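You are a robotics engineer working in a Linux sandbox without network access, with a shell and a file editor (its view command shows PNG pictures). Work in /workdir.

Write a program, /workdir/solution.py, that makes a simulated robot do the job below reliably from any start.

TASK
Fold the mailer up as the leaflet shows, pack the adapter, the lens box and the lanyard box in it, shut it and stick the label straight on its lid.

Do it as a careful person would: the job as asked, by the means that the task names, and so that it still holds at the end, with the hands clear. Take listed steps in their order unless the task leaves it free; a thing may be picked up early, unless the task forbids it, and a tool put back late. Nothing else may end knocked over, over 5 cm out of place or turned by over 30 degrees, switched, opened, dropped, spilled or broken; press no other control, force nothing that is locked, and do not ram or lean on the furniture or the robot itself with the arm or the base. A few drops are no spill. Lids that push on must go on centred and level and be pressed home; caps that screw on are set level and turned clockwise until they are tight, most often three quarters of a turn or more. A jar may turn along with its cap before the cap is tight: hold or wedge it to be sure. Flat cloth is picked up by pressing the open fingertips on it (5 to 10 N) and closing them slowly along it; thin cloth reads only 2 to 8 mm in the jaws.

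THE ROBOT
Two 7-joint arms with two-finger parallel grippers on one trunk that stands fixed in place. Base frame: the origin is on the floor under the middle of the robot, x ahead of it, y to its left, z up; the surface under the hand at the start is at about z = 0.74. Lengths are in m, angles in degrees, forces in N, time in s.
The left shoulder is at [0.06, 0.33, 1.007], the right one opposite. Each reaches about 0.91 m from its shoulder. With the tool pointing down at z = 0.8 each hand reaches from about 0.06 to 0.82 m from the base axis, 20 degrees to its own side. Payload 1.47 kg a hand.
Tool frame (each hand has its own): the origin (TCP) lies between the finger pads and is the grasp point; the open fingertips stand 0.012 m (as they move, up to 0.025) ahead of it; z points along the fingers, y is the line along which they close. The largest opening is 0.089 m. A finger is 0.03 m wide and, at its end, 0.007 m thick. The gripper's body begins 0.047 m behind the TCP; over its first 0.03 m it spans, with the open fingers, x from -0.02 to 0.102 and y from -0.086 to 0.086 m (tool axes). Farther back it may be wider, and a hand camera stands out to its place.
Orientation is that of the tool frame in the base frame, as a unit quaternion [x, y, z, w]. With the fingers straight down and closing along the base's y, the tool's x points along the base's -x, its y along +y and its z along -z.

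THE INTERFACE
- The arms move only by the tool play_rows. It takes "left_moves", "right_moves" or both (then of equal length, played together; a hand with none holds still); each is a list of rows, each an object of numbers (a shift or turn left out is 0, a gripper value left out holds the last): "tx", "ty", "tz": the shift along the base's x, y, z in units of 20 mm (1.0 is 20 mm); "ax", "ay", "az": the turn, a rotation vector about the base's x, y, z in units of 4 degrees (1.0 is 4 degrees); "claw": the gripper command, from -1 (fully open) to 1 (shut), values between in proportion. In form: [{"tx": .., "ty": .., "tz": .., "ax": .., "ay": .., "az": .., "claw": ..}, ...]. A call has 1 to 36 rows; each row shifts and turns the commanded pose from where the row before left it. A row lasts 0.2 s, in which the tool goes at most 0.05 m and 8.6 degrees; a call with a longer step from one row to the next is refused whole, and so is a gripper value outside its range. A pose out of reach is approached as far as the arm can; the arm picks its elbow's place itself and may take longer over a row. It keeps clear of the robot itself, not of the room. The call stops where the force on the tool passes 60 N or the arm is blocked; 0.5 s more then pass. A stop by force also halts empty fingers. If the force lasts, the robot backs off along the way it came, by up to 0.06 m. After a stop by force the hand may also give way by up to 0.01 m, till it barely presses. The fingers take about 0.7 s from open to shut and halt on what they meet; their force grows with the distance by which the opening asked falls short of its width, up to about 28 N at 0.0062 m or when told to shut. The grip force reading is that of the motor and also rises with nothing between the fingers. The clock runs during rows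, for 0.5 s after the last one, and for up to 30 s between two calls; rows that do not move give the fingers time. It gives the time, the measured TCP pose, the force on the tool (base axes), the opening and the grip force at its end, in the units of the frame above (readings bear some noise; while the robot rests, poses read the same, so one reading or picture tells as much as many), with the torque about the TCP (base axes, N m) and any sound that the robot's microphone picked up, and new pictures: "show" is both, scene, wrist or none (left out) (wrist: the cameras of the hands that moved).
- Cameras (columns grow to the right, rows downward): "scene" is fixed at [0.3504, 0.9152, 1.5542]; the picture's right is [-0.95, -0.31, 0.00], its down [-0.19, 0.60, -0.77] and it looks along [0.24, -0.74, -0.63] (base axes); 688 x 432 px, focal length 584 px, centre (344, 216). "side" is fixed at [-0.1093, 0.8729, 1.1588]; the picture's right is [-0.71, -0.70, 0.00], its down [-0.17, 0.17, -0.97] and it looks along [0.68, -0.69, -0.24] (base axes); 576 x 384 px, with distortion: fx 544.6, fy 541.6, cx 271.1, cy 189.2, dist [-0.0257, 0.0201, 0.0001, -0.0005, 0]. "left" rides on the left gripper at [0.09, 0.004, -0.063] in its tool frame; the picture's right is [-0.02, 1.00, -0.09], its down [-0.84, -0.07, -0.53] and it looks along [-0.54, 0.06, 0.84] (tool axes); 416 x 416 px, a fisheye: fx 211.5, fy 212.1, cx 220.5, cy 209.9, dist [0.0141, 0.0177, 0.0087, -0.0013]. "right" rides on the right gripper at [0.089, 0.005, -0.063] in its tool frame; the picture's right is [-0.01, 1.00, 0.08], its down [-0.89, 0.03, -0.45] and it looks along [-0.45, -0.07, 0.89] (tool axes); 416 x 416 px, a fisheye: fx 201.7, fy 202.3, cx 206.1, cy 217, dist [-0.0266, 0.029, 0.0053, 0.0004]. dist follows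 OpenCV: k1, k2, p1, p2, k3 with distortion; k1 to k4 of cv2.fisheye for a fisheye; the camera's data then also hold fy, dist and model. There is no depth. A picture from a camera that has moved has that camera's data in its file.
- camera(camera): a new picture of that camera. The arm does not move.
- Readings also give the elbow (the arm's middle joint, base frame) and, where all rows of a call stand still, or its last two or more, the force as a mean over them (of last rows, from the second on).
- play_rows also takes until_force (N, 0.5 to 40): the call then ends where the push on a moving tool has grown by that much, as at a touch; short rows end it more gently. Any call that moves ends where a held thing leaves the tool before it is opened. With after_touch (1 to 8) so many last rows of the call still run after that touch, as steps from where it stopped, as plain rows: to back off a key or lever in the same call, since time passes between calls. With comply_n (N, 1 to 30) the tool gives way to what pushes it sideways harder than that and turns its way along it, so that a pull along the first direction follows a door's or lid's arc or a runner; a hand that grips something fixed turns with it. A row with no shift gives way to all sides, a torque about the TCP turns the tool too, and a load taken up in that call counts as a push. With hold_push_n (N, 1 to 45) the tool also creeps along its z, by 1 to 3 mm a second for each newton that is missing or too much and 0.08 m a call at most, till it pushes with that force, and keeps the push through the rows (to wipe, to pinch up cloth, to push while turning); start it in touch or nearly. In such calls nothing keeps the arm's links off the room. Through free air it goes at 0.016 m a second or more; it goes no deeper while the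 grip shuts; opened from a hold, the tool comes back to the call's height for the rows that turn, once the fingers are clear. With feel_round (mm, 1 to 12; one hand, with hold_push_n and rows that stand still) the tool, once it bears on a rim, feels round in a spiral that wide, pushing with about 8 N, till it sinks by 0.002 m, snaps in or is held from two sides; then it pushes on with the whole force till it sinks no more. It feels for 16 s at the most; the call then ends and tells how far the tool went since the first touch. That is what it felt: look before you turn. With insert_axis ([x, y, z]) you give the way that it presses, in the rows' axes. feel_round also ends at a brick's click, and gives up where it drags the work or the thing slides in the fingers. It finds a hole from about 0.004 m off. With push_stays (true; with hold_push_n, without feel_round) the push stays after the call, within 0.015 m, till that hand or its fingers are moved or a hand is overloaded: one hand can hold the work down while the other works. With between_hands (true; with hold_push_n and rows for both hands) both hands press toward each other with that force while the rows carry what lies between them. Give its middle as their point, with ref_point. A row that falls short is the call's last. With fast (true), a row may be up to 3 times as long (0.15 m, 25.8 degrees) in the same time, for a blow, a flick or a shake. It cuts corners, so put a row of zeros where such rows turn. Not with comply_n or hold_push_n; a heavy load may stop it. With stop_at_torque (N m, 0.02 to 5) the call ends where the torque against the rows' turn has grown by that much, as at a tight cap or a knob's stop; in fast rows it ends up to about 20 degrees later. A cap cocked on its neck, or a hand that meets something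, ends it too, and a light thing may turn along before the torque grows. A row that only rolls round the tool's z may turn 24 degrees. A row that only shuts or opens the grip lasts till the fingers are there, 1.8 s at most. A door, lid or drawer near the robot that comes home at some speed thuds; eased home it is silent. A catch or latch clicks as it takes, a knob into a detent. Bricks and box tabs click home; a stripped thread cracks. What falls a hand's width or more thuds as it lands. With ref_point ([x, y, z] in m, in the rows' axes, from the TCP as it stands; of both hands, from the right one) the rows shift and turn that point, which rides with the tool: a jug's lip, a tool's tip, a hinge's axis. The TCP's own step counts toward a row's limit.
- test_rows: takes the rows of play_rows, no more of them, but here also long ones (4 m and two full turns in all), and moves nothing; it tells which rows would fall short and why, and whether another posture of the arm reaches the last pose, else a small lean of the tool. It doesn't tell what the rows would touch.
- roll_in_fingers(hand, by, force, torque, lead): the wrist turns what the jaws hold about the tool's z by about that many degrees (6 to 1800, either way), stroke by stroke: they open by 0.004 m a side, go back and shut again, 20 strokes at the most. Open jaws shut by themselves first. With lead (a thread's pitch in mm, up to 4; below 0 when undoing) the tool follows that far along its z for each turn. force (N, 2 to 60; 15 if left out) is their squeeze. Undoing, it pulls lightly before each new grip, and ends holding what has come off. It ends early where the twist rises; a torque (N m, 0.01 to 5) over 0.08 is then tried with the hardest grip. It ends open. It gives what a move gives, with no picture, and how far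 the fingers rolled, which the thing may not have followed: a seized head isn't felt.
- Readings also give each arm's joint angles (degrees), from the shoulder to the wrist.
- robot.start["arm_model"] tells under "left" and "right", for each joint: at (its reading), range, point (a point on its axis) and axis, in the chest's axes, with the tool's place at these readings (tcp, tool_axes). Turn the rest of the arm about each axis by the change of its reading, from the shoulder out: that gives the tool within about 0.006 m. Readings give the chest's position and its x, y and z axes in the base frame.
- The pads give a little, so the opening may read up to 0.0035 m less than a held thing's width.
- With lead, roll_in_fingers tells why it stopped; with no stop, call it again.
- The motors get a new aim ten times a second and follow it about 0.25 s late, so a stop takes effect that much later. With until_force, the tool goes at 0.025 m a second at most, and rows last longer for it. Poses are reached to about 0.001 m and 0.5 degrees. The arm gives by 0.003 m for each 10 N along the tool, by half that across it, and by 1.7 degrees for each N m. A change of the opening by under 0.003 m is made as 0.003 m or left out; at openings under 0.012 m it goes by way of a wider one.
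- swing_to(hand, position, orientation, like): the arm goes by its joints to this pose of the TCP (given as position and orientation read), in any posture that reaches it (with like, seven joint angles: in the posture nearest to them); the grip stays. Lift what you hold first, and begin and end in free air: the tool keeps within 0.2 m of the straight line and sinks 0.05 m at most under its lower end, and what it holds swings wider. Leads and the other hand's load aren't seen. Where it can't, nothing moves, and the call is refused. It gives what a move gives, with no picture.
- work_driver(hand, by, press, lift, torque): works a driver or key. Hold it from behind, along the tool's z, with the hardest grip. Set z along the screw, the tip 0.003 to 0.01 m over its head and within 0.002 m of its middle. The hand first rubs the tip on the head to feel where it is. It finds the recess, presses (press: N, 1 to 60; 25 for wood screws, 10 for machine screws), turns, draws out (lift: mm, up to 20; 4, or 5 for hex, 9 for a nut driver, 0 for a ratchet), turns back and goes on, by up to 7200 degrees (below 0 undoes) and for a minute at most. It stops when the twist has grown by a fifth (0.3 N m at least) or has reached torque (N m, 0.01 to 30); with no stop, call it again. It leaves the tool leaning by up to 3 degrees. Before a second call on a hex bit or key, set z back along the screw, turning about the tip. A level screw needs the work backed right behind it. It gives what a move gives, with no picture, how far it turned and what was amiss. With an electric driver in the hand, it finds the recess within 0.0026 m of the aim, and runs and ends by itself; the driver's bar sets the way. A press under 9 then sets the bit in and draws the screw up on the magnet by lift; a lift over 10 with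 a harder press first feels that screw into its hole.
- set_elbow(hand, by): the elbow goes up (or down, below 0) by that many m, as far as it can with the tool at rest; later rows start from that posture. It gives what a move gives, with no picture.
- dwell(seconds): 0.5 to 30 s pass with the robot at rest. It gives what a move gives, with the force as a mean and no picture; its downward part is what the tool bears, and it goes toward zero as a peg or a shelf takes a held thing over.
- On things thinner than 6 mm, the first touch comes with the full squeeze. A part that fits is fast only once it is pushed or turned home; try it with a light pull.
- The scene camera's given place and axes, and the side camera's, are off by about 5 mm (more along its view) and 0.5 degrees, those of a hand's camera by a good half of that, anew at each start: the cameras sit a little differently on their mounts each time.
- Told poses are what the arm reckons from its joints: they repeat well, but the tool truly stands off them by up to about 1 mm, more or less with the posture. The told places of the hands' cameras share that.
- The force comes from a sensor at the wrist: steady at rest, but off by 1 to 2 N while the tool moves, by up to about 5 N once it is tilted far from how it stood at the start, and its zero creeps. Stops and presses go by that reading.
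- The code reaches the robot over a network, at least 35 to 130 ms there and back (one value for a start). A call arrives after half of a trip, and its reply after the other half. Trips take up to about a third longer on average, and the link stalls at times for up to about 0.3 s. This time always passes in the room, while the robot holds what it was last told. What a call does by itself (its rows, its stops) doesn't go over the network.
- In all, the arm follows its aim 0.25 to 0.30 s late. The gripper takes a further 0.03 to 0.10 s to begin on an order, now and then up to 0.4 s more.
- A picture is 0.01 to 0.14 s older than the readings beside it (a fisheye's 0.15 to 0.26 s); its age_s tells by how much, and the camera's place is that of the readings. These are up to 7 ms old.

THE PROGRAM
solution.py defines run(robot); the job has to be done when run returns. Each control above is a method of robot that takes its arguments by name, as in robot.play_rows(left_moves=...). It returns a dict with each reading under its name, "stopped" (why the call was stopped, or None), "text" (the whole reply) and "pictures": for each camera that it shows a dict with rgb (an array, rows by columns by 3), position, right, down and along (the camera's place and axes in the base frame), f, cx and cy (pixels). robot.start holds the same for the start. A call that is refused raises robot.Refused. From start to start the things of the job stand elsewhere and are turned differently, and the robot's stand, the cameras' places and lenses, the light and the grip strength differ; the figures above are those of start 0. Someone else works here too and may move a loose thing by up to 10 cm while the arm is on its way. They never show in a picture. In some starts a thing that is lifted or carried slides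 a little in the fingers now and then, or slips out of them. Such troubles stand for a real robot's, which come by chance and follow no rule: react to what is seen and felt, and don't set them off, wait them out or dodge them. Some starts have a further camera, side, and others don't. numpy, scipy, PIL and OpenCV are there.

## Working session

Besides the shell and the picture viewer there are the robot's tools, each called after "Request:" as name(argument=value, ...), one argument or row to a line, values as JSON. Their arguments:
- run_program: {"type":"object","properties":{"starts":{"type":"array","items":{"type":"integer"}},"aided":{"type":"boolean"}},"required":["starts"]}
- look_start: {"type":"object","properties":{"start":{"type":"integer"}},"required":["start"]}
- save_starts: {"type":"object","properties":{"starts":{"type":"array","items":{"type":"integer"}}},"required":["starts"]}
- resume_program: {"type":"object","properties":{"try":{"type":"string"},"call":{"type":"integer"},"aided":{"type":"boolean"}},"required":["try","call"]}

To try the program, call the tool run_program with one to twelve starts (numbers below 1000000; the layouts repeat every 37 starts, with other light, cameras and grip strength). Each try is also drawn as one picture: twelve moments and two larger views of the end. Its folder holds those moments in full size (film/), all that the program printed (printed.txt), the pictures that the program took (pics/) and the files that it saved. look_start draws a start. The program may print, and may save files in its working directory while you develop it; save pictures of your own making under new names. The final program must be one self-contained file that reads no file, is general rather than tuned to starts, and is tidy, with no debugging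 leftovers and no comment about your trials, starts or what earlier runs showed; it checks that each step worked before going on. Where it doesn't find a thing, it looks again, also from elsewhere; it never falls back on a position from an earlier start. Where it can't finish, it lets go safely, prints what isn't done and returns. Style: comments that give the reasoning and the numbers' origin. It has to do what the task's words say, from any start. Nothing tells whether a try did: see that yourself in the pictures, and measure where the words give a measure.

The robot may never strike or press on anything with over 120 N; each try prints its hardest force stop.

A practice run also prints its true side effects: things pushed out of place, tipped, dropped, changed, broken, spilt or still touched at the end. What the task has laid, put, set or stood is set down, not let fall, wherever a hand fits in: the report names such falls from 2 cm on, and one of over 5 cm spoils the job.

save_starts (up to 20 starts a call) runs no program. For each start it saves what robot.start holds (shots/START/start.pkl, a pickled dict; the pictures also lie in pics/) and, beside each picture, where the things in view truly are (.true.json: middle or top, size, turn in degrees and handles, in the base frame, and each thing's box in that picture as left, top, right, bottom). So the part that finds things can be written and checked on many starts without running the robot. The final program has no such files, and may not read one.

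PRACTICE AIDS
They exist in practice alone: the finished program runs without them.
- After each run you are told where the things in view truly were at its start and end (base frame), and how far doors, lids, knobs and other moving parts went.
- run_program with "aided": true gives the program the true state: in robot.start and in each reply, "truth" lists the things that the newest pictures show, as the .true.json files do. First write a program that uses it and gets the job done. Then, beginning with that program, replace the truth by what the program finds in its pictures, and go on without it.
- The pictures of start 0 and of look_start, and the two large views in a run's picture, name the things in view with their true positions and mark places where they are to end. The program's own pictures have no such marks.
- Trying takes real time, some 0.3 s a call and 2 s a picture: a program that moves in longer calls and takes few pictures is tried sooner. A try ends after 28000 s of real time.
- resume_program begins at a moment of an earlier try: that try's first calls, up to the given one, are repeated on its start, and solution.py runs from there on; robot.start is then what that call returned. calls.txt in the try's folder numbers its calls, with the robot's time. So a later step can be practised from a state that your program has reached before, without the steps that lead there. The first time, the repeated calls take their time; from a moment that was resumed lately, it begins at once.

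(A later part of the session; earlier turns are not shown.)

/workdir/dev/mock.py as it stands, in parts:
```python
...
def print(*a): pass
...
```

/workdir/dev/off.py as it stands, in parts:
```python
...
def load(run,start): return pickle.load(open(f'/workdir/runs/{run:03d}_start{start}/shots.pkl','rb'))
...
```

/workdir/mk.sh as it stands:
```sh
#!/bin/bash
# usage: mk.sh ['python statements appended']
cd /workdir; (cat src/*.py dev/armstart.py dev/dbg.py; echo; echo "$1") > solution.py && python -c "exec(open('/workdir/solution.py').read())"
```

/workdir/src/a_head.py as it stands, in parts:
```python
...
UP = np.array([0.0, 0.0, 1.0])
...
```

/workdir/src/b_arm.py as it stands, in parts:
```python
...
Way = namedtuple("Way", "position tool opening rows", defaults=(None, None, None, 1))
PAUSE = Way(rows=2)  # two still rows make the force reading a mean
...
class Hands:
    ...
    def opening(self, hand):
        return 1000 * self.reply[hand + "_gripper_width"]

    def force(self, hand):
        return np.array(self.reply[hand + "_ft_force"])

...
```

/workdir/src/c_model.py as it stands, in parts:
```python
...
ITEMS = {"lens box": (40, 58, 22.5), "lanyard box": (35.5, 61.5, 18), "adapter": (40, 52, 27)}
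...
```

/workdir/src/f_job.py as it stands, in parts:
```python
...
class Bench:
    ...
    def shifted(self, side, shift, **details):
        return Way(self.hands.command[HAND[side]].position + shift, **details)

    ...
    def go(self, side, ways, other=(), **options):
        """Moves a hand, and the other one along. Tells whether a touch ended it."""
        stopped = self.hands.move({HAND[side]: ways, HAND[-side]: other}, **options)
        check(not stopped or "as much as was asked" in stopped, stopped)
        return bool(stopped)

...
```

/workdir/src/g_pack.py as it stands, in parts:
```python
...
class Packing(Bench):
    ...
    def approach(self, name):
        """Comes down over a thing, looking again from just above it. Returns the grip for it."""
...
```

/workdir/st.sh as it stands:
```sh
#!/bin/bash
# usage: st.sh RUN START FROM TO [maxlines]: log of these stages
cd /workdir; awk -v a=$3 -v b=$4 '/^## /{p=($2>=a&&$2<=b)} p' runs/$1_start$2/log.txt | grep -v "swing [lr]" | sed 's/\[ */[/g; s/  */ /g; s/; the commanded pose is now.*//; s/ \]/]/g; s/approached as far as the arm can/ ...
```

```bash
cd /workdir; for s in 15 7; do echo == $s; ./st.sh 080 $s 7 10 40; done
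```

```text
== 15
## 7 pack the lens box call 238 t=482
 [248] play_rows: ['heard: crack']
 249 gripped lens box L [-259 63 11] w36.3 [0 0 0] d[0.7 2.1 -0.5] t0 
 254 loc r m0.89/223 mv [-1 -2 0] d[-0.1 -0.2 -0.1] t0 F(88) B(89) lid(-0) 
 256 over L [40 -6 89] w36.3 [0 0 -1] d[-0.1 -0.2 -0.1] t0 len[40 -6 93]y0t0
 258 set L [40 0 10] w36.3 [0 0 0] d[-0.2 -1.2 -0.1] t0 len[39 1 14]y0t0
 264 loc r m0.90/216 mv [2 -1 0] d[1. -0.6 -0.2] t0 F(89) B(89) lid(-0) len[41 1 14]y0t0
in box 0.98 [41. 3.1 25.3]
 limits LJ7=172
## 8 pack the lanyard box call 264 t=522
 [274] play_rows: ['heard: crack']
 275 gripped lanyard box L [-284 139 10] w31.3 [0 0 0] d[1. -0.6 -0.2] t0 len[41 1 14]y0t0
 280 loc r m0.88/217 mv [-1 0 0] d[0.2 -0.7 -0.2] t0 F(89) B(90) lid(-1) len[41 1 14]y0t0
 282 over L [-41 -8 88] w31.3 [0 0 -1] d[0.2 -0.7 -0.2] t0 len[41 1 14]y0t0 lan[-41 -9 92]y0t1
 284 set L [-41 -1 9] w31.3 [1 0 2] d[0.1 -1.6 0.8] t0 len[39 1 14]y0t0 lan[-41 -2 12]y1t0
 290 loc r m0.90/221 mv [0 -1 1] d[-0.6 -0.7 0.4] t0 F(89) B(90) lid(-1) len[40 2 14]y0t0 lan[-41 -3 12]y0t0
in box 0.97 [-38.5 -2. 20.8]
 limits LJ7=173
## 9 make room in the mailer call 290 t=565
 293 loc r m0.90/214 mv [0 0 0] d[-0.3 -0.8 0.4] t0 F(89) B(90) lid(-1) len[40 2 14]y0t0 lan[-41 -3 12]y0t0
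 297 spread L [4 -1 44] w42.8 [1 0 0] R [87 -2 71] w0.0 [0 -1 8] d[5.8 -0.8 -0.6] t0 len[56 2 14]y0t0 lan[-45 -3 12]y-1t0
## 10 pack the adapter call 299 t=580
 310 gripped adapter L [-273 -16 14] w40.3 [1 0 0] d[4.8 -0.6 -0.6] t0 len[56 2 14]y0t0 lan[-45 -3 12]y-1t0
 315 loc r m0.88/209 mv [-5 -1 1] d[0.2 -1.1 0.2] t0 F(89) B(89) lid(0) len[56 2 14]y0t0 lan[-45 -3 12]y-1t0
 317 over L [-2 -10 87] w40.3 [1 0 -1] d[0.2 -1.1 0.2] t0 len[56 2 14]y0t0 lan[-45 -3 12]y-1t0 ada[-2 -10 91]y0t0
 319 set L [-2 -2 14] w40.3 [1 0 0] d[0.2 -1.1 0.2] t0 len[56 2 14]y0t0 lan[-46 -3 12]y-1t0 ada[-1 -2 17]y0t0
 325 loc r m0.87/218 mv [0 -2 1] d[0. -0.7 0.1] t0 F(89) B(90) lid(-0) len[55 2 14]y0t0 lan[-50 -2 12]y-2t0 ada[-2 -3 16]y-1t0
in box 0.95 [0.2 -2.7 29.8]
 limits LJ7=172
== 7
## 7 pack the lens box call 232 t=475
 [242] play_rows: ['heard: crack']
 243 gripped lens box L [-299 -25 10] w36.7 [0 0 0] d[0.3 -0.4 -0.3] t0 
 248 loc r m0.88/225 mv [-1 -1 0] d[-0.4 -1.1 -0.1] t0 F(88) B(90) lid(-2) 
 250 over L [40 -6 87] w36.7 [0 0 0] d[-0.4 -1.1 -0.1] t0 len[39 -4 93]y0t0
 252 set L [41 2 8] w36.7 [0 -1 0] d[-0.4 -1.1 -0.1] t0 len[39 3 14]y0t0
 258 loc r m0.91/230 mv [4 0 1] d[0.7 0. 0.5] t0 F(88) B(91) lid(-2) len[40 5 14]y0t0
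in box 0.97 [41.4 5.1 25.3]
 limits LJ7=175
## 8 pack the lanyard box call 258 t=515
 [268] play_rows: ['heard: crack']
 269 gripped lanyard box L [-236 26 9] w27.5 [0 0 1] d[0.7 0. 0.5] t0 len[40 5 14]y0t0
 274 loc r m0.88/229 mv [0 0 0] d[0.5 -0.1 0.5] t0 F(88) B(90) lid(-2) len[40 5 14]y0t0
 276 over L [-42 -5 86] w27.5 [0 0 0] d[0.5 -0.1 0.5] t0 len[40 5 14]y0t0 lan[-43 -4 89]y0t0
 278 set L [-43 2 7] w27.5 [0 0 0] d[-0.2 -1.3 0.5] t0 len[39 4 14]y0t0 lan[-44 3 11]y0t0
 284 loc r m0.89/227 mv [-2 0 -1] d[0.3 -0.4 0.] t0 F(88) B(90) lid(-2) len[40 5 14]y-1t0 lan[-43 4 12]y0t0
in box 0.74 [-40.4 4.1 20.8]
 limits LJ7=176
## 9 make room in the mailer call 284 t=555
 287 loc r m0.92/229 mv [0 0 0] d[0.6 -0.2 -0.] t0 F(88) B(90) lid(-1) len[40 5 14]y-1t0 lan[-43 4 12]y0t0
 291 spread L [0 3 43] w42.9 [0 0 0] R [86 -1 71] w0.0 [1 0 9] d[3.8 -0.3 -0.] t0 len[56 6 14]y3t0 lan[-47 3 12]y0t0
## 10 pack the adapter call 293 t=569
 304 gripped adapter L [-391 -53 13] w40.0 [0 0 0] d[2.8 -0.6 -0.] t0 len[55 6 14]y3t0 lan[-47 3 12]y0t0
 309 loc r m0.88/230 mv [-3 0 1] d[-0.1 -0.5 0.6] t0 F(88) B(90) lid(-2) len[55 6 14]y3t0 lan[-47 3 12]y0t0
 311 over L [-5 -5 87] w40.0 [0 0 0] d[-0.1 -0.5 0.6] t0 len[55 6 14]y3t0 lan[-47 3 12]y0t0 ada[-6 -5 93]y0t0
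 313 set L [-5 2 13] w40.0 [0 0 1] d[0.2 -1.5 0.6] t0 len[55 6 14]y3t0 lan[-47 3 11]y-1t0 ada[-6 3 20]y0t0
 319 loc r m0.89/221 mv [0 1 0] d[-0.1 -0.5 0.3] t0 F(88) B(90) lid(-1) len[55 6 14]y3t0 lan[-52 3 12]y-1t0 ada[-6 3 17]y1t0
in box 0.16 [8.3 -7.4 29.8]
TROUBLE Trouble('the adapter is not in the mailer')
 320 fail L [-210 -43 105] w45.9 [0 0 0] d[-0.1 -0.5 0.3] t0 len[55 6 14]y3t0 lan[-52 3 12]y-1t0 ada[-6 3 17]y1t0
 321 fail R [192 0 134] w0.0 [0 0 -1] d[-0.1 -0.5 0.3] t0 len[55 6 14]y3t0 lan[-52 3 12]y-1t0 ada[-6 3 17]y1t0
 333 loc r m0.90/229 mv [0 0 0] d[-0. -0.8 0.3] t0 lid=0(-2) F(88) B(90) len[55 6 14]y3t0 lan[-52 3 12]y-1t0 ada[-6 3 17]y1t0
in box 0.1 [7.1 -13.8 29.8]
TROUBLE Trouble('the fingers met something beside the adapter')
 358 fail L [-9 20 67] w35.6 [0 0 1] d[-2.4 -76.3 9.3] t8 len[56 7 20]y2t8 lan[-53 5 18]y0t8 ada[-7 8 22]y0t8
 359 fail R [187 -46 134] w0.0 [0 0 -1] d[-2.4 -76.3 9.3] t8 len[56 7 20]y2t8 lan[-53 5 18]y0t8 ada[-7 8 22]y0t8
 371 loc r m0.90/248 mv [15 83 -11] d[0.4 -0.1 0.2] t1 B=90(91) lid=-2(-7) F(104) len[56 6 14]y3t1 lan[-52 4 12]y0t1 ada[-7 8 17]y1t1
in box 0.9 [-6.7 7.3 29.8]
TROUBLE Trouble('the fingers met something beside the adapter')
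 376 fail L [-6 -2 24] w54.8 [0 -1 1] d[0.3 -6.9 -0.8] t0 F=89 lid=-1 len[57 6 14]y2t0 lan[-53 4 11]y0t0 ada[-6 8 17]y0t0
```

```bash
cd /workdir; sed -n '1,/^class Folding/p' src/f_job.py; sed -n '1,/^class Arm/p' src/b_arm.py
```

```text
# ---------------------------------------------------------------- looking round

MAILER_SPREADS = {"x": 12, "y": 12, "yaw": 5}
FEEDER_SPREADS = {"x": 10, "y": 10, "yaw": 6}
ITEM_SPREADS = {"x": 8, "y": 8, "yaw": 10, "width": 2, "length": 3, "height": 0.6}
MOUNT_SPREADS = (2, 2, 5, 0.3, 0.3, 0.3)  # the data sheet's errors, most along the view


def arc(first, last, step=10):
    """Angles from just after `first` up to `last`."""
    return np.linspace(first, last, int(abs(last - first) / step) + 2)[1:]


def stay(seconds):
    return Way(rows=round(5 * seconds))


def check(condition, trouble):
    if not condition:
        raise Trouble(trouble)


class Bench:
    """What is known of the things on the table, and the moves and looks that
    all steps share. A side, -1 or 1, names the left or the right hand."""

    def __init__(self, robot):
        self.robot, self.hands = robot, Hands(robot)
        self.mounts = {hand: np.zeros(6) for hand in HANDS}
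        self.mailer = {"z": 740.0}  # its pose and the angles of its creases
        self.feeder = self.tray = self.plan = None
        self.place = None  # the frame in which the mailer is meant to lie
        self.clicks_before = {}  # side: how many had been heard before its wall was rolled in
        self.packed = {}  # name: width
        self.carried = {}  # side: the waypoint at which that hand can safely let go of its load
        self.grip = self.skew = None  # how a thing and the label are held

    @property
    def frame(self):
        return frame_of(self.mailer)

    @property
    def table(self):
        return self.mailer["z"]

    def at(self, side, tip, tool, opening=0.0, frame=None, **details):
        """A waypoint in the mailer's frame, with +u toward that hand's side,
        or in another frame as it is."""
        return self.hands.way(HAND[side], frame or self.frame.mirrored(side), tip, tool, opening, **details)

    def shifted(self, side, shift, **details):
        return Way(self.hands.command[HAND[side]].position + shift, **details)

    def facing(self, side, point):
        """The frame under a shoulder with v toward a point, and the point's v."""
        shoulder = self.hands.arms[HAND[side]].shoulder[:2]
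        out = point[:2] - shoulder
        return Frame((*shoulder, self.table), heading(*out) - 90), np.linalg.norm(out)

    def go(self, side, ways, other=(), **options):
        """Moves a hand, and the other one along. Tells whether a touch ended it."""
        stopped = self.hands.move({HAND[side]: ways, HAND[-side]: other}, **options)
        check(not stopped or "as much as was asked" in stopped, stopped)
        return bool(stopped)

    def travel(self, side, way, height=165, **options):
        """Crosses over to a pose, high enough to dip without meeting the feeder."""
        stopped = self.hands.travel(HAND[side], way, self.table + height, **options)
        check(not stopped, stopped)

    def let_go(self):
        """Takes the load off each hand, opens it unless it carries something,
        and draws it back out of the work."""
        for side, hand in HAND.items():
            position, tool = self.hands.position(hand), self.hands.tool(hand)
            opening = None if side in self.carried else min(self.hands.opening(hand) + 16, OPEN)
            back = position - 100 * tool[:, 2] * (position[2] < self.table + 220)
            for way in (Way(position, tool, rows=2), Way(opening=opening, rows=2),
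                        Way(back, rows=6), Way(back + UP * max(0, self.table + 150 - back[2]))):
                self.hands.move({hand: [way]})

    def put_back(self, side):
        """Lowers a hand's load where it came from until it touches down."""
        way = self.carried.pop(side)._replace(opening=None)
        self.travel(side, way._replace(position=way.position + 45 * UP), 130)
        self.go(side, [way], until_force=4)
        self.let_go()

    def overlook(self, side, x=420, y=190, z=260):
        """Holds a camera high over the table, looking straight down."""
        self.travel(side, self.at(side, (side * y, x, z), aim(90, 0, -30), OPEN, Frame((0, 0, self.table), -90)), 220)

    def park(self, side):
        self.overlook(side, 470, 400, 240)

    def station(self, side):
        """Beside the mailer, where the camera looks down along its walls."""
        self.travel(side, self.at(side, (200, 0, 125), aim(180, 30)))

    def look(self, side):
        hand = HAND[side]
        self.hands.call(self.robot.dwell, seconds=0.5)  # a picture is up to 0.26 s old
        picture = self.robot.camera(camera=hand)["pictures"][hand]
        return View(picture, hand, self.mounts[hand], self.hands.balls(hand))

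    def lookouts(self, sides, views=()):
        """The views at hand, and then new ones from one place after another."""
        if views:
            yield views
        for place in ((420, 190, 260), (500, 340, 280), (560, 160, 280)):
            for side in sides:
                self.overlook(side, *place)
            yield [self.look(side) for side in sides]

    @staticmethod
    def find(name, lookouts, *sought):
        """Searches set after set of views. Returns the values and those views."""
        for views in lookouts:
            found = search(views, *sought)
            if found.match > GOOD_MATCH:
                return found.values, views
        raise Trouble(f"the {name} is not to be seen")

    def locate(self, side, *creases, enough=SURE_MATCH):
        """Takes the mailer's pose and these creases' angles from a new picture.
        Unless the expected ones match well enough, others are tried too.
        If it isn't near where it was, it is searched for."""
        views, spreads = [self.look(side)], {**MAILER_SPREADS, **dict.fromkeys(creases, 8)}
        values, match = fit(views, "card", mailer_shape, self.mailer, spreads)
        covered = partial(cover, views, "card", mailer_shape)
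        for name, angle in product(creases, (0, 45, 90)):
            if match < enough and abs(angle - self.mailer[name]) > 20:
                other = fit(views, "card", mailer_shape, {**self.mailer, name: angle}, spreads)
                if other.match > match + 0.05 and covered(other.values) > covered(values):
                    values, match = other
        if match < GOOD_MATCH:
            before = self.hands.command[HAND[side]]
            values, views = self.find("mailer", self.lookouts([side], views), "card", mailer_shape,
                                      self.mailer, spreads, 20)
            self.travel(side, before)
        self.mailer = values
        return views[0]

    def touch_blank(self, side):
        """The table's height, felt through the panel nearest to that arm."""
        spots = self.frame.point([(0, 0, 0), (0, 150, 0), (-120, 0, 0), (120, 0, 0)])
        frame, ahead = min((self.facing(side, spot) for spot in spots), key=lambda each: abs(each[1] - 500))
        above = partial(self.at, side, tool=aim(90), frame=frame, corner=DOWN)
        self.travel(side, above((0, ahead, 14)))
        check(self.go(side, [above((0, ahead, -6), rows=14)], until_force=3), "the blank was not felt")
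        self.hands.call(self.robot.dwell, seconds=0.5)
        height = self.hands.fingertips(HAND[side])[2] - CARD
        self.go(side, [above((0, ahead, 120))])
        return height

    def calibrate(self, views, spreads):
        """Fits how the cameras sit on the hands, along with the flat blank's
        pose: only the true mounts make views from all sides agree."""
        mounts = {(hand, index): spread for hand in HANDS for index, spread in enumerate(MOUNT_SPREADS)}

        def shape(values, view):
            view.mount[:] = [values[view.hand, index] for index in range(6)]
            return mailer_shape(values, view)

        start = {**self.mailer, **dict.fromkeys(mounts, 0.0)}
        values, match = fit_edges(views, "card", shape, start, {**spreads, **mounts}, start)
        self.mailer = {name: values[name] for name in self.mailer}
        return match > 0.9

    def survey(self):
        """Finds the blank, the table's height and what stands round about."""
        spreads = {**MAILER_SPREADS, "z": 8}
        self.mailer, views = self.find("blank", self.lookouts((1, -1)), "card", mailer_shape,
                                       {**self.mailer, **dict.fromkeys(PANELS, 0.0)}, spreads, CARD)
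        middle = self.frame.point((0, 50, 0))
        near = 1 if middle[1] < 0 else -1
        for side in (-near, near):
            self.park(-side)
            frame, ahead = self.facing(side, middle)
            ahead = min(ahead, 570)
            for tip, tool in (((-30, ahead, 170), aim(180)), ((0, ahead - 40, 130), aim(90, 0, -25)),
                              ((30, ahead, 170), aim(0))):
                self.travel(side, self.at(side, tip, tool, OPEN, frame))
                views.append(self.look(side))
        check(self.calibrate(views, spreads), "the blank moved while it was being looked at")
        self.mailer["z"] = self.touch_blank(near)
        check(self.calibrate(views, MAILER_SPREADS), "the table was not felt where it was seen")
        self.park(near)
        views = [self.look(1), self.look(-1)] + views[:2]
        self.feeder, _ = self.find("label", self.lookouts([1], views[::2]), "dark", feeder_shape,
                                   {"z": self.table}, FEEDER_SPREADS, 50)
        self.find_tray(views[1::2])
        self.plan = self.floorplan(other_card(views, self.mailer))

    def find_tray(self, views):
        """The floor is as dark as the tray, so it is sought under its row of things."""
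        places = []
        for name, size in ITEMS.items():
            item, views = self.find(name, self.lookouts([-1], views), name, block_shape,
                                    sized(self.table + TRAY_FLOOR, size), ITEM_SPREADS, 15)
            places.append(frame_of(item).origin)
        row = max((first - second for first, second in product(places, places)), key=np.linalg.norm)
        under = values_of(Frame(np.mean(places, axis=0), heading(*row[:2]) + 90))
        self.tray = fit(views, "dark", block_shape, {**under, **sized(self.table, TRAY_SIZE)},
                        {**MAILER_SPREADS, "width": 6, "length": 8}).values

    def floorplan(self, leaflet):
        """The table reaches at least round all that stands on it."""
        tray = frame_of(self.tray).point(SQUARE * size_of(self.tray))
        feeder = frame_of(self.feeder).point(SQUARE * FEEDER_SIZE + FEEDER_MIDDLE)
        label = frame_of(self.feeder).point(SQUARE * LABEL_SIZE)
        return Floorplan(tray, [feeder, label, *leaflet], np.vstack([tray, feeder, self.frame.point(0.9 * BLANK)]),
                         {side: self.hands.arms[hand].shoulder for side, hand in HAND.items()})


# ---------------------------------------------------------------- folding

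INWARD = vec(-1, 0, 0)
FORWARD = vec(0, -1, 0)
RAISED = 38  # a wall at this angle has room for a fingertip behind it
UPRIGHT = 74  # from here on, the ears of a wall fit within the side walls


class Folding(Bench):
# ---------------------------------------------------------------- the arms

OPEN = 88.8  # the jaws' largest opening
WRIST = 270.0  # from the fingertips back to the wrist
FINGER = vec(15, 6.5)  # half a fingertip's width, and its thickness
# N m per radian at each joint, from pressing the hands on a table and
# comparing the commanded with the measured pose.
JOINT_STIFFNESS = vec(900, 1250, 900, 850, 850, 700, 700)
TOOL_GIVE = vec(0.15, 0.15, 0.3)  # mm per N along the tool's axes (data sheet)

# A commanded TCP pose, the jaws' opening and the least number of rows to it.
Way = namedtuple("Way", "position tool opening rows", defaults=(None, None, None, 1))
PAUSE = Way(rows=2)  # two still rows make the force reading a mean
SHORT = re.compile(r"out of reach.*?short by ([\d.]+) m and ([\d.]+) degrees")


def finger_length(opening):
    """How far the fingertips stand ahead of the TCP: 12 mm when open; they
    swing on 55 mm links that then stand 35.5 mm out and 42 mm ahead."""
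    return 12.0 - 42.0 + np.sqrt(55.0**2 - (35.5 - (OPEN - opening) / 2) ** 2)


class Arm:
```

```bash
cd /workdir; for s in 7 11 14 15 17 22 24 25 31 35; do echo == $s; grep -E "crack|gripped" runs/080_start$s/log.txt | sed 's/\[ */[/g; s/  */ /g' | cut -c1-60 | tr '\n' ';'; echo; python - <<E
import pickle
d=pickle.load(open('runs/080_start$s/state7.pkl','rb'))
print({n:[round(1000*x,1) for x in d['T'][n]['size']] for n in ('lens box','lanyard box','adapter')})
E
done
```

```text
== 7
 [242] play_rows: ['heard: crack']; 243 gripped lens box L [-299 -25 10] w36.7 [0 0 0] d[0.3 -0; [268] play_rows: ['heard: crack']; 269 gripped lanyard box L [-236 26 9] w27.5 [0 0 1] d[0.7 0; 304 gripped adapter L [-391 -53 13] w40.0 [0 0 0] d[2.8 -0.;
{'lens box': [42.0, 62.0, 23.0], 'lanyard box': [33.0, 58.0, 18.0], 'adapter': [40.0, 52.0, 28.0]}
== 11
 251 gripped lens box L [-369 -107 14] w37.6 [1 0 0] d[0.1 0; 278 gripped lanyard box L [-237 -98 13] w33.9 [1 0 0] d[-0.; 314 gripped adapter L [-438 -91 14] w39.2 [1 0 1] d[3.5 -0.;
{'lens box': [39.0, 57.0, 21.0], 'lanyard box': [36.0, 62.0, 17.0], 'adapter': [39.0, 51.0, 26.0]}
== 14
 [284] play_rows: ['heard: crack']; 285 gripped lens box L [-255 99 15] w37.5 [1 0 6] d[-11.4 4; 313 gripped lanyard box L [-294 57 9] w36.5 [0 0 0] d[-0.5 ; 353 gripped adapter L [-185 207 13] w48.3 [0 0 1] d[-0.1 -2; 371 gripped adapter L [-199 13 10] w37.5 [0 0 0] d[-2.5 0.7;
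{'lens box': [42.0, 61.0, 21.0], 'lanyard box': [37.0, 64.0, 19.0], 'adapter': [37.0, 48.0, 26.0]}
== 15
 [248] play_rows: ['heard: crack']; 249 gripped lens box L [-259 63 11] w36.3 [0 0 0] d[0.7 2.1; [274] play_rows: ['heard: crack']; 275 gripped lanyard box L [-284 139 10] w31.3 [0 0 0] d[1. ; 310 gripped adapter L [-273 -16 14] w40.3 [1 0 0] d[4.8 -0.;
{'lens box': [42.0, 60.0, 22.0], 'lanyard box': [38.0, 65.0, 18.0], 'adapter': [41.0, 53.0, 26.0]}
== 17
 256 gripped lens box L [-341 10 10] w38.8 [0 -1 0] d[0.2 0.; 282 gripped lanyard box L [-328 135 10] w36.4 [0 -1 0] d[0.; 318 gripped adapter L [-320 -69 15] w43.0 [0 -1 0] d[1.1 -0;
{'lens box': [40.0, 57.0, 22.0], 'lanyard box': [37.0, 64.0, 18.0], 'adapter': [43.0, 56.0, 26.0]}
== 22
 370 gripped lens box L [-233 221 11] w42.9 [-1 -1 3] d[-1.2; 435 gripped lens box L [-209 48 8] w42.9 [0 0 0] d[-1.9 -0.; 482 gripped lanyard box L [-240 309 15] w57.1 [-1 -1 4] d[-; 499 gripped lanyard box L [-194 50 11] w33.6 [0 0 0] d[-1. ; 536 gripped adapter L [-201 162 14] w40.0 [0 0 0] d[2. -1.2;
{'lens box': [43.0, 63.0, 22.0], 'lanyard box': [33.0, 58.0, 18.0], 'adapter': [40.0, 52.0, 28.0]}
== 24
 316 gripped lens box L [-277 117 9] w39.9 [0 0 0] d[-0.6 0.; 343 gripped lanyard box L [-241 20 10] w34.7 [0 0 0] d[-2.1; 390 gripped lanyard box L [-32 -5 9] w34.7 [0 0 0] d[1.7 -0; 426 gripped adapter L [-282 190 14] w40.3 [0 0 0] d[-1.7 -1;
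{'lens box': [41.0, 60.0, 21.0], 'lanyard box': [36.0, 62.0, 19.0], 'adapter': [41.0, 53.0, 27.0]}
== 25
 252 gripped lens box L [-355 -33 11] w41.1 [0 1 0] d[1.7 1.; 279 gripped lanyard box L [-310 70 9] w38.4 [-1 1 -1] d[1.3; 316 gripped adapter L [-397 -97 14] w38.1 [0 0 0] d[5. -0.9;
{'lens box': [42.0, 61.0, 23.0], 'lanyard box': [39.0, 67.0, 17.0], 'adapter': [38.0, 49.0, 29.0]}
== 31
 259 gripped lens box L [-284 -38 13] w38.4 [0 0 0] d[-0.3 -; 286 gripped lanyard box L [-350 152 10] w35.4 [0 0 0] d[0.8; 322 gripped adapter L [-297 65 14] w42.8 [0 0 0] d[4.9 -0.3;
{'lens box': [40.0, 58.0, 21.0], 'lanyard box': [37.0, 63.0, 18.0], 'adapter': [43.0, 56.0, 28.0]}
== 35
 243 gripped lens box L [-351 51 10] w38.0 [0 0 0] d[1.7 -0.; 269 gripped lanyard box L [-261 75 10] w31.3 [0 0 0] d[-0.3; 305 gripped adapter L [-417 15 14] w41.5 [0 0 0] d[3.6 -0.6;
{'lens box': [42.0, 60.0, 23.0], 'lanyard box': [34.0, 59.0, 18.0], 'adapter': [42.0, 54.0, 27.0]}
```

```bash
cd /workdir
cat > dev/x_grip.py <<'E'
def xgrip(J):
    S=J.robot
    for name in ITEMS:
        grip=J.approach(name); w=1000*S.T[name]['size'][0]
        jaws=partial(J.over_item,*grip[:3]); wide=grip.width+11
        J.go(-1,[jaws(45,wide)]); J.go(-1,[jaws(0,wide)],until_force=6)
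        print(name,'true',w,'seen',grip.width,'mass?',S.T[name].get('mass'))
        for d in (2,0,-1,-2,-3,-4,-5,-6,-7,-8):
            J.go(-1,[jaws(0,w)._replace(opening=w+8),PAUSE]); f0=J.hands.force('left')[2]; g0=J.hands.reply['left_grasp_force']; o0=J.hands.opening('left')-w-8
            J.go(-1,[Way(opening=w+d),PAUSE]); o,g=J.hands.opening('left'),J.hands.reply['left_grasp_force']
            J.go(-1,[J.shifted(-1,10*UP,rows=2),PAUSE]); f1=J.hands.force('left')[2]; g1=J.hands.reply['left_grasp_force']; o1=J.hands.opening('left')
            print('  cmd',d,'open',round(o-w,1),round(o1-w,1),'grasp',g,g1,'free',g0,round(o0,1),'dF',round(f1-f0,2))
            J.go(-1,[J.shifted(-1,-10*UP,rows=3)])
        J.go(-1,[Way(opening=wide),PAUSE,jaws(80,wide)])
LAST=0; EXTRA=xgrip
E
./mk.sh "$(cat dev/x_grip.py)"
```

```text
(no output)
```

Request:
run_program(
  starts=[15,22,35],
  aided=true,
)

```text
start 15: the program ran to its end; ended at 286 s after 194 calls; force stops 0; side effects: wo lens broken; wo lanyard broken; picture: runs/081_start15/film.png
truly, at the start (base frame, m): mailer middle [0.569, 0.14, 0.747], turned -38.0 degrees; adapter middle [0.453, 0.477, 0.763], turned 177.0 degrees; mailer inside top [0.571, 0.143, 0.749], turned -38.0 degrees; lens box middle [0.537, 0.472, 0.761], turned -167.0 degrees; lanyard box middle [0.609, 0.506, 0.759], turned 33.0 degrees; label middle [0.549, -0.177, 0.821], turned -56.0 degrees; mailer right front ear middle [0.611, 0.014, 0.747], turned to -0.0 degrees (shut 90.0, open 0.0); mailer front wall middle [0.523, 0.08, 0.747], turned to 0.0 degrees (shut 90.0, open 0.0); label feeder middle [0.592, -0.147, 0.783], turned -56.0 degrees; picking tray middle [0.54, 0.501, 0.751], turned -84.0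 degrees; mailer right outer wall middle [0.666, 0.065, 0.747], turned to -0.0 degrees (shut 90.0, open 0.0); mailer right wall top middle [0.691, 0.045, 0.747], turned to -0.0 degrees (shut 90.0, open 0.0); mailer right inner wall middle [0.716, 0.026, 0.747], turned to -0.0 degrees (shut 90.0, open 0.0); mailer left front ear middle [0.437, 0.149, 0.747], turned to -0.0 degrees (shut 90.0, open 0.0); mailer right back ear middle [0.701, 0.131, 0.747], turned to 0.0 degrees (shut 90.0, open 0.0); mailer back wall middle [0.615, 0.2, 0.747], turned to -0.0 degrees (shut 90.0, open 0.0)
truly, at the end (base frame, m): mailer middle [0.569, 0.14, 0.748], turned -38.0 degrees; adapter middle [0.452, 0.474, 0.763], turned 177.0 degrees; mailer inside top [0.571, 0.143, 0.749], turned -38.0 degrees; lens box middle [0.536, 0.471, 0.761], turned -167.0 degrees; lanyard box middle [0.609, 0.506, 0.759], turned 33.0 degrees; label middle [0.549, -0.177, 0.821], turned -56.0 degrees; picking tray middle [0.54, 0.501, 0.751], turned -84.0 degrees; mailer left lid wing middle [0.579, 0.321, 0.748], turned to 0.0 degrees (shut 90.0, open 0.0); mailer left back ear middle [0.527, 0.266, 0.748], turned to 0.0 degrees (shut 90.0, open 0.0); mailer left inner wall middle [0.422, 0.254, 0.748], turned to -0.0 degrees (shut 90.0, open 0.0); mailer left wall top middle [0.446, 0.235, 0.748], turned to -0.0 degrees (shut 90.0, open 0.0); mailer left outer wall middle [0.472, 0.215, 0.748], turned to 0.0 degrees (shut 90.0, open 0.0); mailer tuck flap middle [0.703, 0.314, 0.747], turned to 0.0 degrees (shut 90.0, open 0.0); mailer lid middle [0.66, 0.258, 0.747], turned to 0.0 degrees (shut 90.0, open 0.0); label feeder middle [0.592, -0.147, 0.783], turned -56.0 degrees; mailer back wall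 middle [0.615, 0.2, 0.748], turned to -0.0 degrees (shut 90.0, open 0.0)
truly, parts that move: mailer right front ear turns from 90 (shut) to 0 (open) degrees: -0 at the start, -0 to -0 on the way, 0 at the end; mailer front wall turns from 90 (shut) to 0 (open) degrees: 0 at the start, 0 to 0 on the way, 0 at the end; mailer right outer wall turns from 90 (shut) to 0 (open) degrees: -0 at the start, -0 to -0 on the way, 0 at the end; mailer right wall top turns from 90 (shut) to 0 (open) degrees: -0 at the start, -0 to -0 on the way, -0 at the end; mailer right inner wall turns from 90 (shut) to 0 (open) degrees: -0 at the start, -0 to -0 on the way, -0 at the end; mailer left front ear turns from 90 (shut) to 0 (open) degrees: -0 at the start, -0 to -0 on the way, 0 at the end; mailer right back ear turns from 90 (shut) to 0 (open) degrees: 0 at the start, 0 to 0 on the way, 0 at the end; mailer back wall turns from 90 (shut) to 0 (open) degrees: -0 at the start, -0 to -0 on the way, -0 at the end

start 22: the program ran to its end; ended at 294 s after 192 calls; force stops 0; side effects: none; picture: runs/081_start22/film.png
truly, at the start (base frame, m): mailer middle [0.606, -0.177, 0.735], turned -57.0 degrees; adapter middle [0.707, 0.088, 0.751], turned -122.0 degrees; mailer inside top [0.61, -0.175, 0.736], turned -57.0 degrees; lens box middle [0.774, 0.119, 0.748], turned -48.0 degrees; lanyard box middle [0.855, 0.114, 0.746], turned 7.0 degrees; label middle [0.545, -0.553, 0.809], turned -118.0 degrees; mailer front wall middle [0.543, -0.218, 0.735], turned to 0.0 degrees (shut 90.0, open 0.0); mailer right front ear middle [0.604, -0.309, 0.735], turned to -0.0 degrees (shut 90.0, open 0.0); mailer left front ear middle [0.484, -0.125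, 0.735], turned to -0.0 degrees (shut 90.0, open 0.0); mailer left inner wall middle [0.505, -0.021, 0.735], turned to -0.0 degrees (shut 90.0, open 0.0); mailer left wall top middle [0.522, -0.047, 0.735], turned to -0.0 degrees (shut 90.0, open 0.0); mailer right outer wall middle [0.673, -0.28, 0.735], turned to -0.0 degrees (shut 90.0, open 0.0); mailer left outer wall middle [0.539, -0.074, 0.735], turned to -0.0 degrees (shut 90.0, open 0.0); mailer right wall top middle [0.691, -0.307, 0.735], turned to -0.0 degrees (shut 90.0, open 0.0); mailer right inner wall middle [0.708, -0.333, 0.735], turned to -0.0 degrees (shut 90.0, open 0.0); mailer left back ear middle [0.608, -0.044, 0.735], turned to 0.0 degrees (shut 90.0, open 0.0)
truly, at the end (base frame, m): mailer middle [0.606, -0.177, 0.735], turned -57.0 degrees; adapter middle [0.714, 0.086, 0.751], turned -122.0 degrees; mailer inside top [0.61, -0.175, 0.736], turned -57.0 degrees; lens box middle [0.778, 0.12, 0.748], turned -48.0 degrees; lanyard box middle [0.861, 0.111, 0.746], turned 7.0 degrees; label middle [0.545, -0.553, 0.809], turned -118.0 degrees; picking tray middle [0.789, 0.114, 0.738], turned -88.0 degrees; mailer left lid wing middle [0.675, -0.009, 0.735], turned to 0.0 degrees (shut 90.0, open 0.0); mailer left back ear middle [0.608, -0.044, 0.735], turned to 0.0 degrees (shut 90.0, open 0.0); mailer tuck flap middle [0.79, -0.057, 0.735], turned to 0.0 degrees (shut 90.0, open 0.0); mailer lid middle [0.732, -0.095, 0.735], turned to -0.0 degrees (shut 90.0, open 0.0); mailer left inner wall middle [0.505, -0.021, 0.735], turned to -0.0 degrees (shut 90.0, open 0.0); mailer left wall top middle [0.522, -0.047, 0.735], turned to 0.0 degrees (shut 90.0, open 0.0); mailer left outer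 wall middle [0.539, -0.074, 0.735], turned to -0.0 degrees (shut 90.0, open 0.0); mailer back wall middle [0.67, -0.136, 0.735], turned to -0.0 degrees (shut 90.0, open 0.0); mailer right front ear middle [0.604, -0.309, 0.735], turned to -0.0 degrees (shut 90.0, open 0.0)
truly, parts that move: mailer front wall turns from 90 (shut) to 0 (open) degrees: 0 at the start, 0 to 0 on the way, -0 at the end; mailer right front ear turns from 90 (shut) to 0 (open) degrees: -0 at the start, -0 to -0 on the way, -0 at the end; mailer left front ear turns from 90 (shut) to 0 (open) degrees: -0 at the start, -0 to -0 on the way, -0 at the end; mailer left inner wall turns from 90 (shut) to 0 (open) degrees: -0 at the start, -0 to -0 on the way, -0 at the end; mailer left wall top turns from 90 (shut) to 0 (open) degrees: -0 at the start, -0 to -0 on the way, 0 at the end; mailer right outer wall turns from 90 (shut) to 0 (open) degrees: -0 at the start, -0 to -0 on the way, -0 at the end; mailer left outer wall turns from 90 (shut) to 0 (open) degrees: -0 at the start, -0 to -0 on the way, -0 at the end; mailer right wall top turns from 90 (shut) to 0 (open) degrees: -0 at the start, -0 to -0 on the way, 0 at the end

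start 35: the program ran to its end; ended at 285 s after 190 calls; force stops 0; side effects: none; picture: runs/081_start35/film.png
truly, at the start (base frame, m): mailer middle [0.489, -0.04, 0.739], turned -76.0 degrees; adapter middle [0.519, 0.426, 0.755], turned 21.0 degrees; mailer inside top [0.493, -0.039, 0.741], turned -76.0 degrees; lens box middle [0.563, 0.35, 0.753], turned 6.0 degrees; lanyard box middle [0.586, 0.26, 0.751], turned 24.0 degrees; label middle [0.481, -0.373, 0.813], turned -79.0 degrees; mailer right front ear middle [0.444, -0.165, 0.739], turned to -0.0 degrees (shut 90.0, open 0.0); mailer front wall middle [0.416, -0.058, 0.739], turned to 0.0 degrees (shut 90.0, open 0.0); mailer right outer wall middle [0.518, -0.159, 0.739], turned to -0.0 degrees (shut 90.0, open 0.0); mailer right wall top middle [0.526, -0.191, 0.739], turned to -0.0 degrees (shut 90.0, open 0.0); mailer right inner wall middle [0.534, -0.221, 0.739], turned to -0.0 degrees (shut 90.0, open 0.0); mailer right back ear middle [0.587, -0.129, 0.739], turned to 0.0 degrees (shut 90.0, open 0.0); mailer back wall middle [0.562, -0.022, 0.739], turned to -0.0 degrees (shut 90.0, open 0.0); mailer left front ear middle [0.39, 0.049, 0.739], turned to -0.0 degrees (shut 90.0, open 0.0); mailer left outer wall middle [0.459, 0.079, 0.739], turned to -0.0 degrees (shut 90.0, open 0.0); mailer right lid wing middle [0.658, -0.104, 0.739], turned to 0.0 degrees (shut 90.0, open 0.0)
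truly, at the end (base frame, m): mailer middle [0.49, -0.04, 0.74], turned -76.0 degrees; adapter middle [0.521, 0.427, 0.755], turned 21.0 degrees; mailer inside top [0.493, -0.039, 0.741], turned -76.0 degrees; lens box middle [0.565, 0.35, 0.753], turned 6.0 degrees; lanyard box middle [0.587, 0.262, 0.751], turned 22.0 degrees; label middle [0.481, -0.373, 0.813], turned -79.0 degrees; picking tray middle [0.548, 0.356, 0.743], turned -161.0 degrees; label feeder middle [0.533, -0.363, 0.775], turned -79.0 degrees; mailer left inner wall middle [0.445, 0.141, 0.74], turned to -0.0 degrees (shut 90.0, open 0.0); mailer right inner wall middle [0.534, -0.221, 0.74], turned to -0.0 degrees (shut 90.0, open 0.0); mailer left wall top middle [0.452, 0.11, 0.74], turned to -0.0 degrees (shut 90.0, open 0.0); mailer right wall top middle [0.527, -0.19, 0.74], turned to 0.0 degrees (shut 90.0, open 0.0); mailer left lid wing middle [0.609, 0.096, 0.739], turned to 0.0 degrees (shut 90.0, open 0.0); mailer left back ear middle [0.535, 0.085, 0.74], turned to 0.0 degrees (shut 90.0, open 0.0); mailer right front ear middle [0.444, -0.165, 0.74], turned to 0.0 degrees (shut 90.0, open 0.0); mailer right outer wall middle [0.519, -0.159, 0.74], turned to -0.0 degrees (shut 90.0, open 0.0)
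truly, parts that move: mailer right front ear turns from 90 (shut) to 0 (open) degrees: -0 at the start, -0 to -0 on the way, 0 at the end; mailer front wall turns from 90 (shut) to 0 (open) degrees: 0 at the start, 0 to 0 on the way, 0 at the end; mailer right outer wall turns from 90 (shut) to 0 (open) degrees: -0 at the start, -0 to -0 on the way, -0 at the end; mailer right wall top turns from 90 (shut) to 0 (open) degrees: -0 at the start, -0 to -0 on the way, 0 at the end; mailer right inner wall turns from 90 (shut) to 0 (open) degrees: -0 at the start, -0 to -0 on the way, -0 at the end; mailer right back ear turns from 90 (shut) to 0 (open) degrees: 0 at the start, 0 to 0 on the way, 0 at the end; mailer back wall turns from 90 (shut) to 0 (open) degrees: -0 at the start, -0 to -0 on the way, -0 at the end; mailer left front ear turns from 90 (shut) to 0 (open) degrees: -0 at the start, -0 to -0 on the way, 0 at the end
```

```bash
cd /workdir; for s in 15 22 35; do echo == $s; grep -E "crack|cmd|true .* seen|FAILED|TROUB" runs/081_start$s/log.txt | sed 's/  */ /g; s/open //; s/grasp /g/' | cut -c1-80 | awk 'NR<=34'; done
```

```text
== 15
lens box true 42.0 seen 41.61 mass? None
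 cmd 2 1.7 1.7 g0.1 0.1 free 0.1 -0.4 dF 0.0
 cmd 0 -0.4 -0.4 g0.3 0.4 free 0.0 -0.4 dF -0.4
 cmd -1 -0.8 -0.8 g1.4 1.4 free 0.0 -0.4 dF -0.6
 [66] play_rows: ['heard: crack']
 cmd -2 -2.3 -2.3 g0.0 0.1 free 0.1 0.4 dF -0.5
 cmd -3 -3.6 -3.6 g0.1 0.3 free 0.0 -0.4 dF -0.1
 cmd -4 -4.0 -4.0 g1.3 1.0 free 0.0 -0.4 dF -0.6
 cmd -5 -4.0 -4.0 g2.2 2.7 free 0.0 0.0 dF -0.6
 cmd -6 -4.4 -4.4 g4.5 4.8 free 0.0 0.0 dF -0.8
 cmd -7 -4.4 -4.4 g8.7 8.5 free 0.1 0.4 dF -0.9
 cmd -8 -4.8 -4.8 g12.4 13.0 free 0.1 0.0 dF -0.7
lanyard box true 38.0 seen 35.78 mass? None
 cmd 2 2.3 2.3 g0.1 0.1 free 0.1 0.4 dF 0.2
 cmd 0 0.4 0.4 g0.0 0.1 free 0.0 0.4 dF 0.0
 cmd -1 -0.4 -0.4 g0.7 0.2 free 0.0 0.4 dF -0.4
 cmd -2 -0.8 -0.8 g3.3 3.5 free 0.1 -0.4 dF -0.3
 cmd -3 -0.8 -0.8 g4.6 4.9 free 0.1 0.0 dF -0.2
 cmd -4 -1.3 -1.3 g9.7 9.9 free 0.0 -0.4 dF -0.4
 cmd -5 -2.3 -2.3 g10.7 10.2 free 0.0 0.0 dF -0.4
 cmd -6 -2.7 -2.7 g11.3 11.6 free 0.0 0.0 dF -0.1
 cmd -7 -3.1 -3.1 g12.8 12.3 free 0.1 -0.4 dF -0.4
 [141] play_rows: ['heard: crack']
 cmd -8 -4.4 -4.4 g13.1 13.1 free 0.0 0.0 dF -0.5
adapter true 41.0 seen 37.39 mass? None
 cmd 2 2.3 2.3 g0.2 0.1 free 0.0 -0.7 dF -0.3
 cmd 0 0.2 0.2 g0.1 0.0 free 0.0 0.1 dF -0.3
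 cmd -1 -0.7 -0.7 g0.1 0.1 free 0.0 0.1 dF -0.1
 cmd -2 -0.7 -0.7 g18.1 17.2 free 0.1 0.6 dF -0.5
 cmd -3 -0.7 -0.7 g18.0 18.0 free 0.1 0.6 dF -0.3
 cmd -4 -0.7 -0.7 g18.5 18.3 free 0.0 0.6 dF -0.5
 cmd -5 -0.7 -0.7 g16.6 16.8 free 0.2 0.6 dF -0.5
 cmd -6 -0.7 -0.7 g16.7 16.5 free 0.1 0.6 dF -0.3
 cmd -7 -0.7 -0.7 g24.3 24.7 free 0.1 0.6 dF -0.5
== 22
lens box true 43.0 seen 37.55 mass? None
 cmd 2 1.7 1.4 g1.3 0.1 free 0.0 0.6 dF -2.6
 cmd 0 0.2 0.2 g1.1 0.7 free 0.1 -0.5 dF -3.1
 cmd -1 0.2 0.2 g5.3 4.5 free 0.0 0.3 dF -3.0
 cmd -2 0.2 0.2 g17.1 5.0 free 0.1 -0.2 dF -2.6
 cmd -3 -0.1 0.2 g17.3 6.9 free 0.0 0.3 dF -2.7
 cmd -4 0.2 0.2 g9.3 9.6 free 0.0 0.3 dF -2.9
 cmd -5 -0.1 -0.1 g12.2 11.6 free 0.1 0.3 dF -2.8
 cmd -6 0.2 0.2 g16.3 16.7 free 0.0 0.3 dF -2.8
 cmd -7 -0.1 -0.1 g16.6 16.2 free 0.1 0.3 dF -2.9
 cmd -8 -0.1 -0.1 g16.1 16.5 free 0.4 0.3 dF -2.6
lanyard box true 33.0 seen 58.72 mass? None
 cmd 2 24.1 23.8 g27.9 28.3 free 28.2 16.1 dF -2.6
 cmd 0 23.8 23.8 g28.1 28.3 free 28.0 15.8 dF -2.5
 cmd -1 23.8 23.8 g28.3 27.7 free 27.7 15.8 dF -2.8
 cmd -2 23.8 23.8 g27.9 27.9 free 27.5 15.8 dF -2.9
 cmd -3 23.8 23.8 g27.7 27.7 free 27.8 15.8 dF -2.9
 cmd -4 23.8 23.8 g28.0 27.2 free 27.8 15.8 dF -1.9
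 cmd -5 23.8 23.8 g28.6 28.0 free 27.7 15.8 dF -2.5
 cmd -6 23.8 23.8 g27.2 28.2 free 27.7 15.8 dF -2.4
 cmd -7 23.8 23.8 g28.2 28.4 free 27.5 15.8 dF -1.5
 cmd -8 23.8 23.8 g28.2 28.0 free 28.0 15.8 dF -2.5
adapter true 40.0 seen 37.59 mass? None
 cmd 2 2.3 2.3 g0.1 0.1 free 0.0 0.4 dF -0.3
 cmd 0 0.0 -0.3 g1.2 0.9 free 0.1 0.4 dF -1.5
 cmd -1 0.0 0.0 g1.9 2.2 free 0.0 -0.4 dF -1.6
 cmd -2 -0.3 -0.3 g16.6 16.3 free 0.1 -0.4 dF -1.2
 cmd -3 -0.3 -0.3 g16.0 17.7 free 0.1 0.4 dF -1.3
 cmd -4 -0.3 -0.3 g16.9 16.5 free 0.1 0.4 dF -1.2
 cmd -5 -0.3 -0.3 g17.3 17.0 free 0.0 0.4 dF -1.4
 cmd -6 -0.3 -0.3 g16.6 16.2 free 0.0 0.4 dF -1.1
 cmd -7 -0.3 -0.3 g16.8 16.1 free 0.0 0.4 dF -1.1
 cmd -8 -0.3 -0.3 g19.8 20.0 free 0.0 0.4 dF -1.3
== 35
lens box true 42.0 seen 41.93 mass? None
 cmd 2 1.5 1.5 g0.0 0.3 free 0.1 -0.4 dF -0.2
 cmd 0 -0.5 -0.5 g0.1 0.1 free 0.1 -0.4 dF 0.6
 cmd -1 -0.8 -0.8 g1.1 1.2 free 0.1 -0.4 dF -0.4
 cmd -2 -0.8 -0.8 g2.0 1.8 free 0.0 0.5 dF -0.4
 cmd -3 -0.8 -0.8 g4.0 4.2 free 0.1 -0.1 dF -0.7
 cmd -4 -1.1 -1.1 g6.1 6.2 free 0.0 -0.4 dF -0.7
 cmd -5 -1.1 -1.1 g6.7 7.1 free 0.1 0.5 dF -0.8
 cmd -6 -1.1 -1.1 g9.2 9.4 free 0.1 0.5 dF -0.4
 cmd -7 -2.0 -2.0 g10.5 10.5 free 0.1 -0.1 dF -0.6
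 cmd -8 -2.9 -2.9 g10.7 11.1 free 0.1 0.5 dF -0.8
lanyard box true 34.0 seen 35.78 mass? None
 cmd 2 2.0 2.0 g0.0 0.0 free 0.2 0.0 dF -0.3
 cmd 0 0.5 0.5 g0.5 0.1 free 0.0 0.0 dF -0.8
 cmd -1 -0.1 -0.1 g1.6 1.3 free 0.2 0.3 dF -0.2
 cmd -2 -0.1 -0.1 g3.3 3.1 free 0.0 0.0 dF -0.6
 cmd -3 -0.4 -0.4 g6.4 5.9 free 0.1 -0.5 dF -0.3
 cmd -4 -0.4 -0.4 g6.6 7.2 free 0.0 0.3 dF -1.0
 cmd -5 -0.9 -0.9 g8.5 8.6 free 0.2 0.0 dF -0.8
 cmd -6 -2.1 -2.1 g9.4 9.0 free 0.0 0.9 dF -0.1
 cmd -7 -2.7 -2.7 g9.8 10.0 free 0.0 -0.5 dF -0.3
 cmd -8 -3.3 -3.3 g10.7 10.7 free 0.0 -0.5 dF -0.3
adapter true 42.0 seen 41.07 mass? None
 cmd 2 2.4 2.4 g0.2 0.1 free 0.0 -0.7 dF 0.1
 cmd 0 0.3 0.3 g0.0 0.1 free 0.0 0.5 dF -0.7
 cmd -1 -0.5 -0.5 g0.5 0.6 free 0.2 0.5 dF -0.7
 cmd -2 -0.5 -0.5 g17.7 17.7 free 0.0 0.5 dF -0.6
 cmd -3 -0.5 -0.5 g17.8 18.7 free 0.1 -0.4 dF -0.8
 cmd -4 -0.5 -0.5 g18.8 18.3 free 0.1 -0.4 dF -0.3
 cmd -5 -0.5 -0.5 g17.7 18.6 free 0.1 -0.4 dF -0.8
 cmd -6 -0.5 -0.5 g18.6 18.7 free 0.0 -0.4 dF -0.8
 cmd -7 -0.5 -0.5 g19.1 19.0 free 0.1 -0.4 dF -0.8
 cmd -8 -0.5 -0.5 g19.2 18.6 free 0.1 -0.4 dF -0.9
```

```bash
cd /workdir; sed -n '55,72p' runs/081_start15/calls.txt | cut -c1-200; ls runs/081_start15/pics | tail; python - <<E
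import pickle
d=pickle.load(open('runs/081_start15/state1.pkl','rb'))
for n in ('lens box','lanyard box','adapter','picking tray'): print(d['T'][n])
E
```

```text
55 91.1 s play_rows
56 92.3 s play_rows
57 93.7 s play_rows
58 95.1 s play_rows
59 96.5 s play_rows
60 97.7 s play_rows
61 99.1 s play_rows
62 100.5 s play_rows
63 101.9 s play_rows
64 103.1 s play_rows
65 104.5 s play_rows
66 106.3 s play_rows
67 107.6 s play_rows
68 109.0 s play_rows
69 110.2 s play_rows
70 111.6 s play_rows
71 113.0 s play_rows
72 114.5 s play_rows
064_left.json
064_left.png
121_left.json
121_left.png
125_left.json
125_left.png
177_left.json
177_left.png
182_left.json
182_left.png
{'name': 'lens box', 'centre': [0.537, 0.472, 0.761], 'size': [0.042, 0.06, 0.022], 'yaw': -167.0, 'tilt': 0, 'foot_top_z': [0.75, 0.772]}
{'name': 'lanyard box', 'centre': [0.609, 0.506, 0.759], 'size': [0.038, 0.065, 0.018], 'yaw': 33.0, 'tilt': 0, 'foot_top_z': [0.75, 0.768]}
{'name': 'adapter', 'centre': [0.453, 0.477, 0.763], 'size': [0.041, 0.053, 0.026], 'yaw': 177.0, 'tilt': 0, 'foot_top_z': [0.75, 0.776]}
{'name': 'picking tray', 'centre': [0.54, 0.501, 0.751], 'size': [0.131, 0.275, 0.01], 'yaw': -84.0, 'tilt': 0, 'foot_top_z': [0.746, 0.756]}
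```

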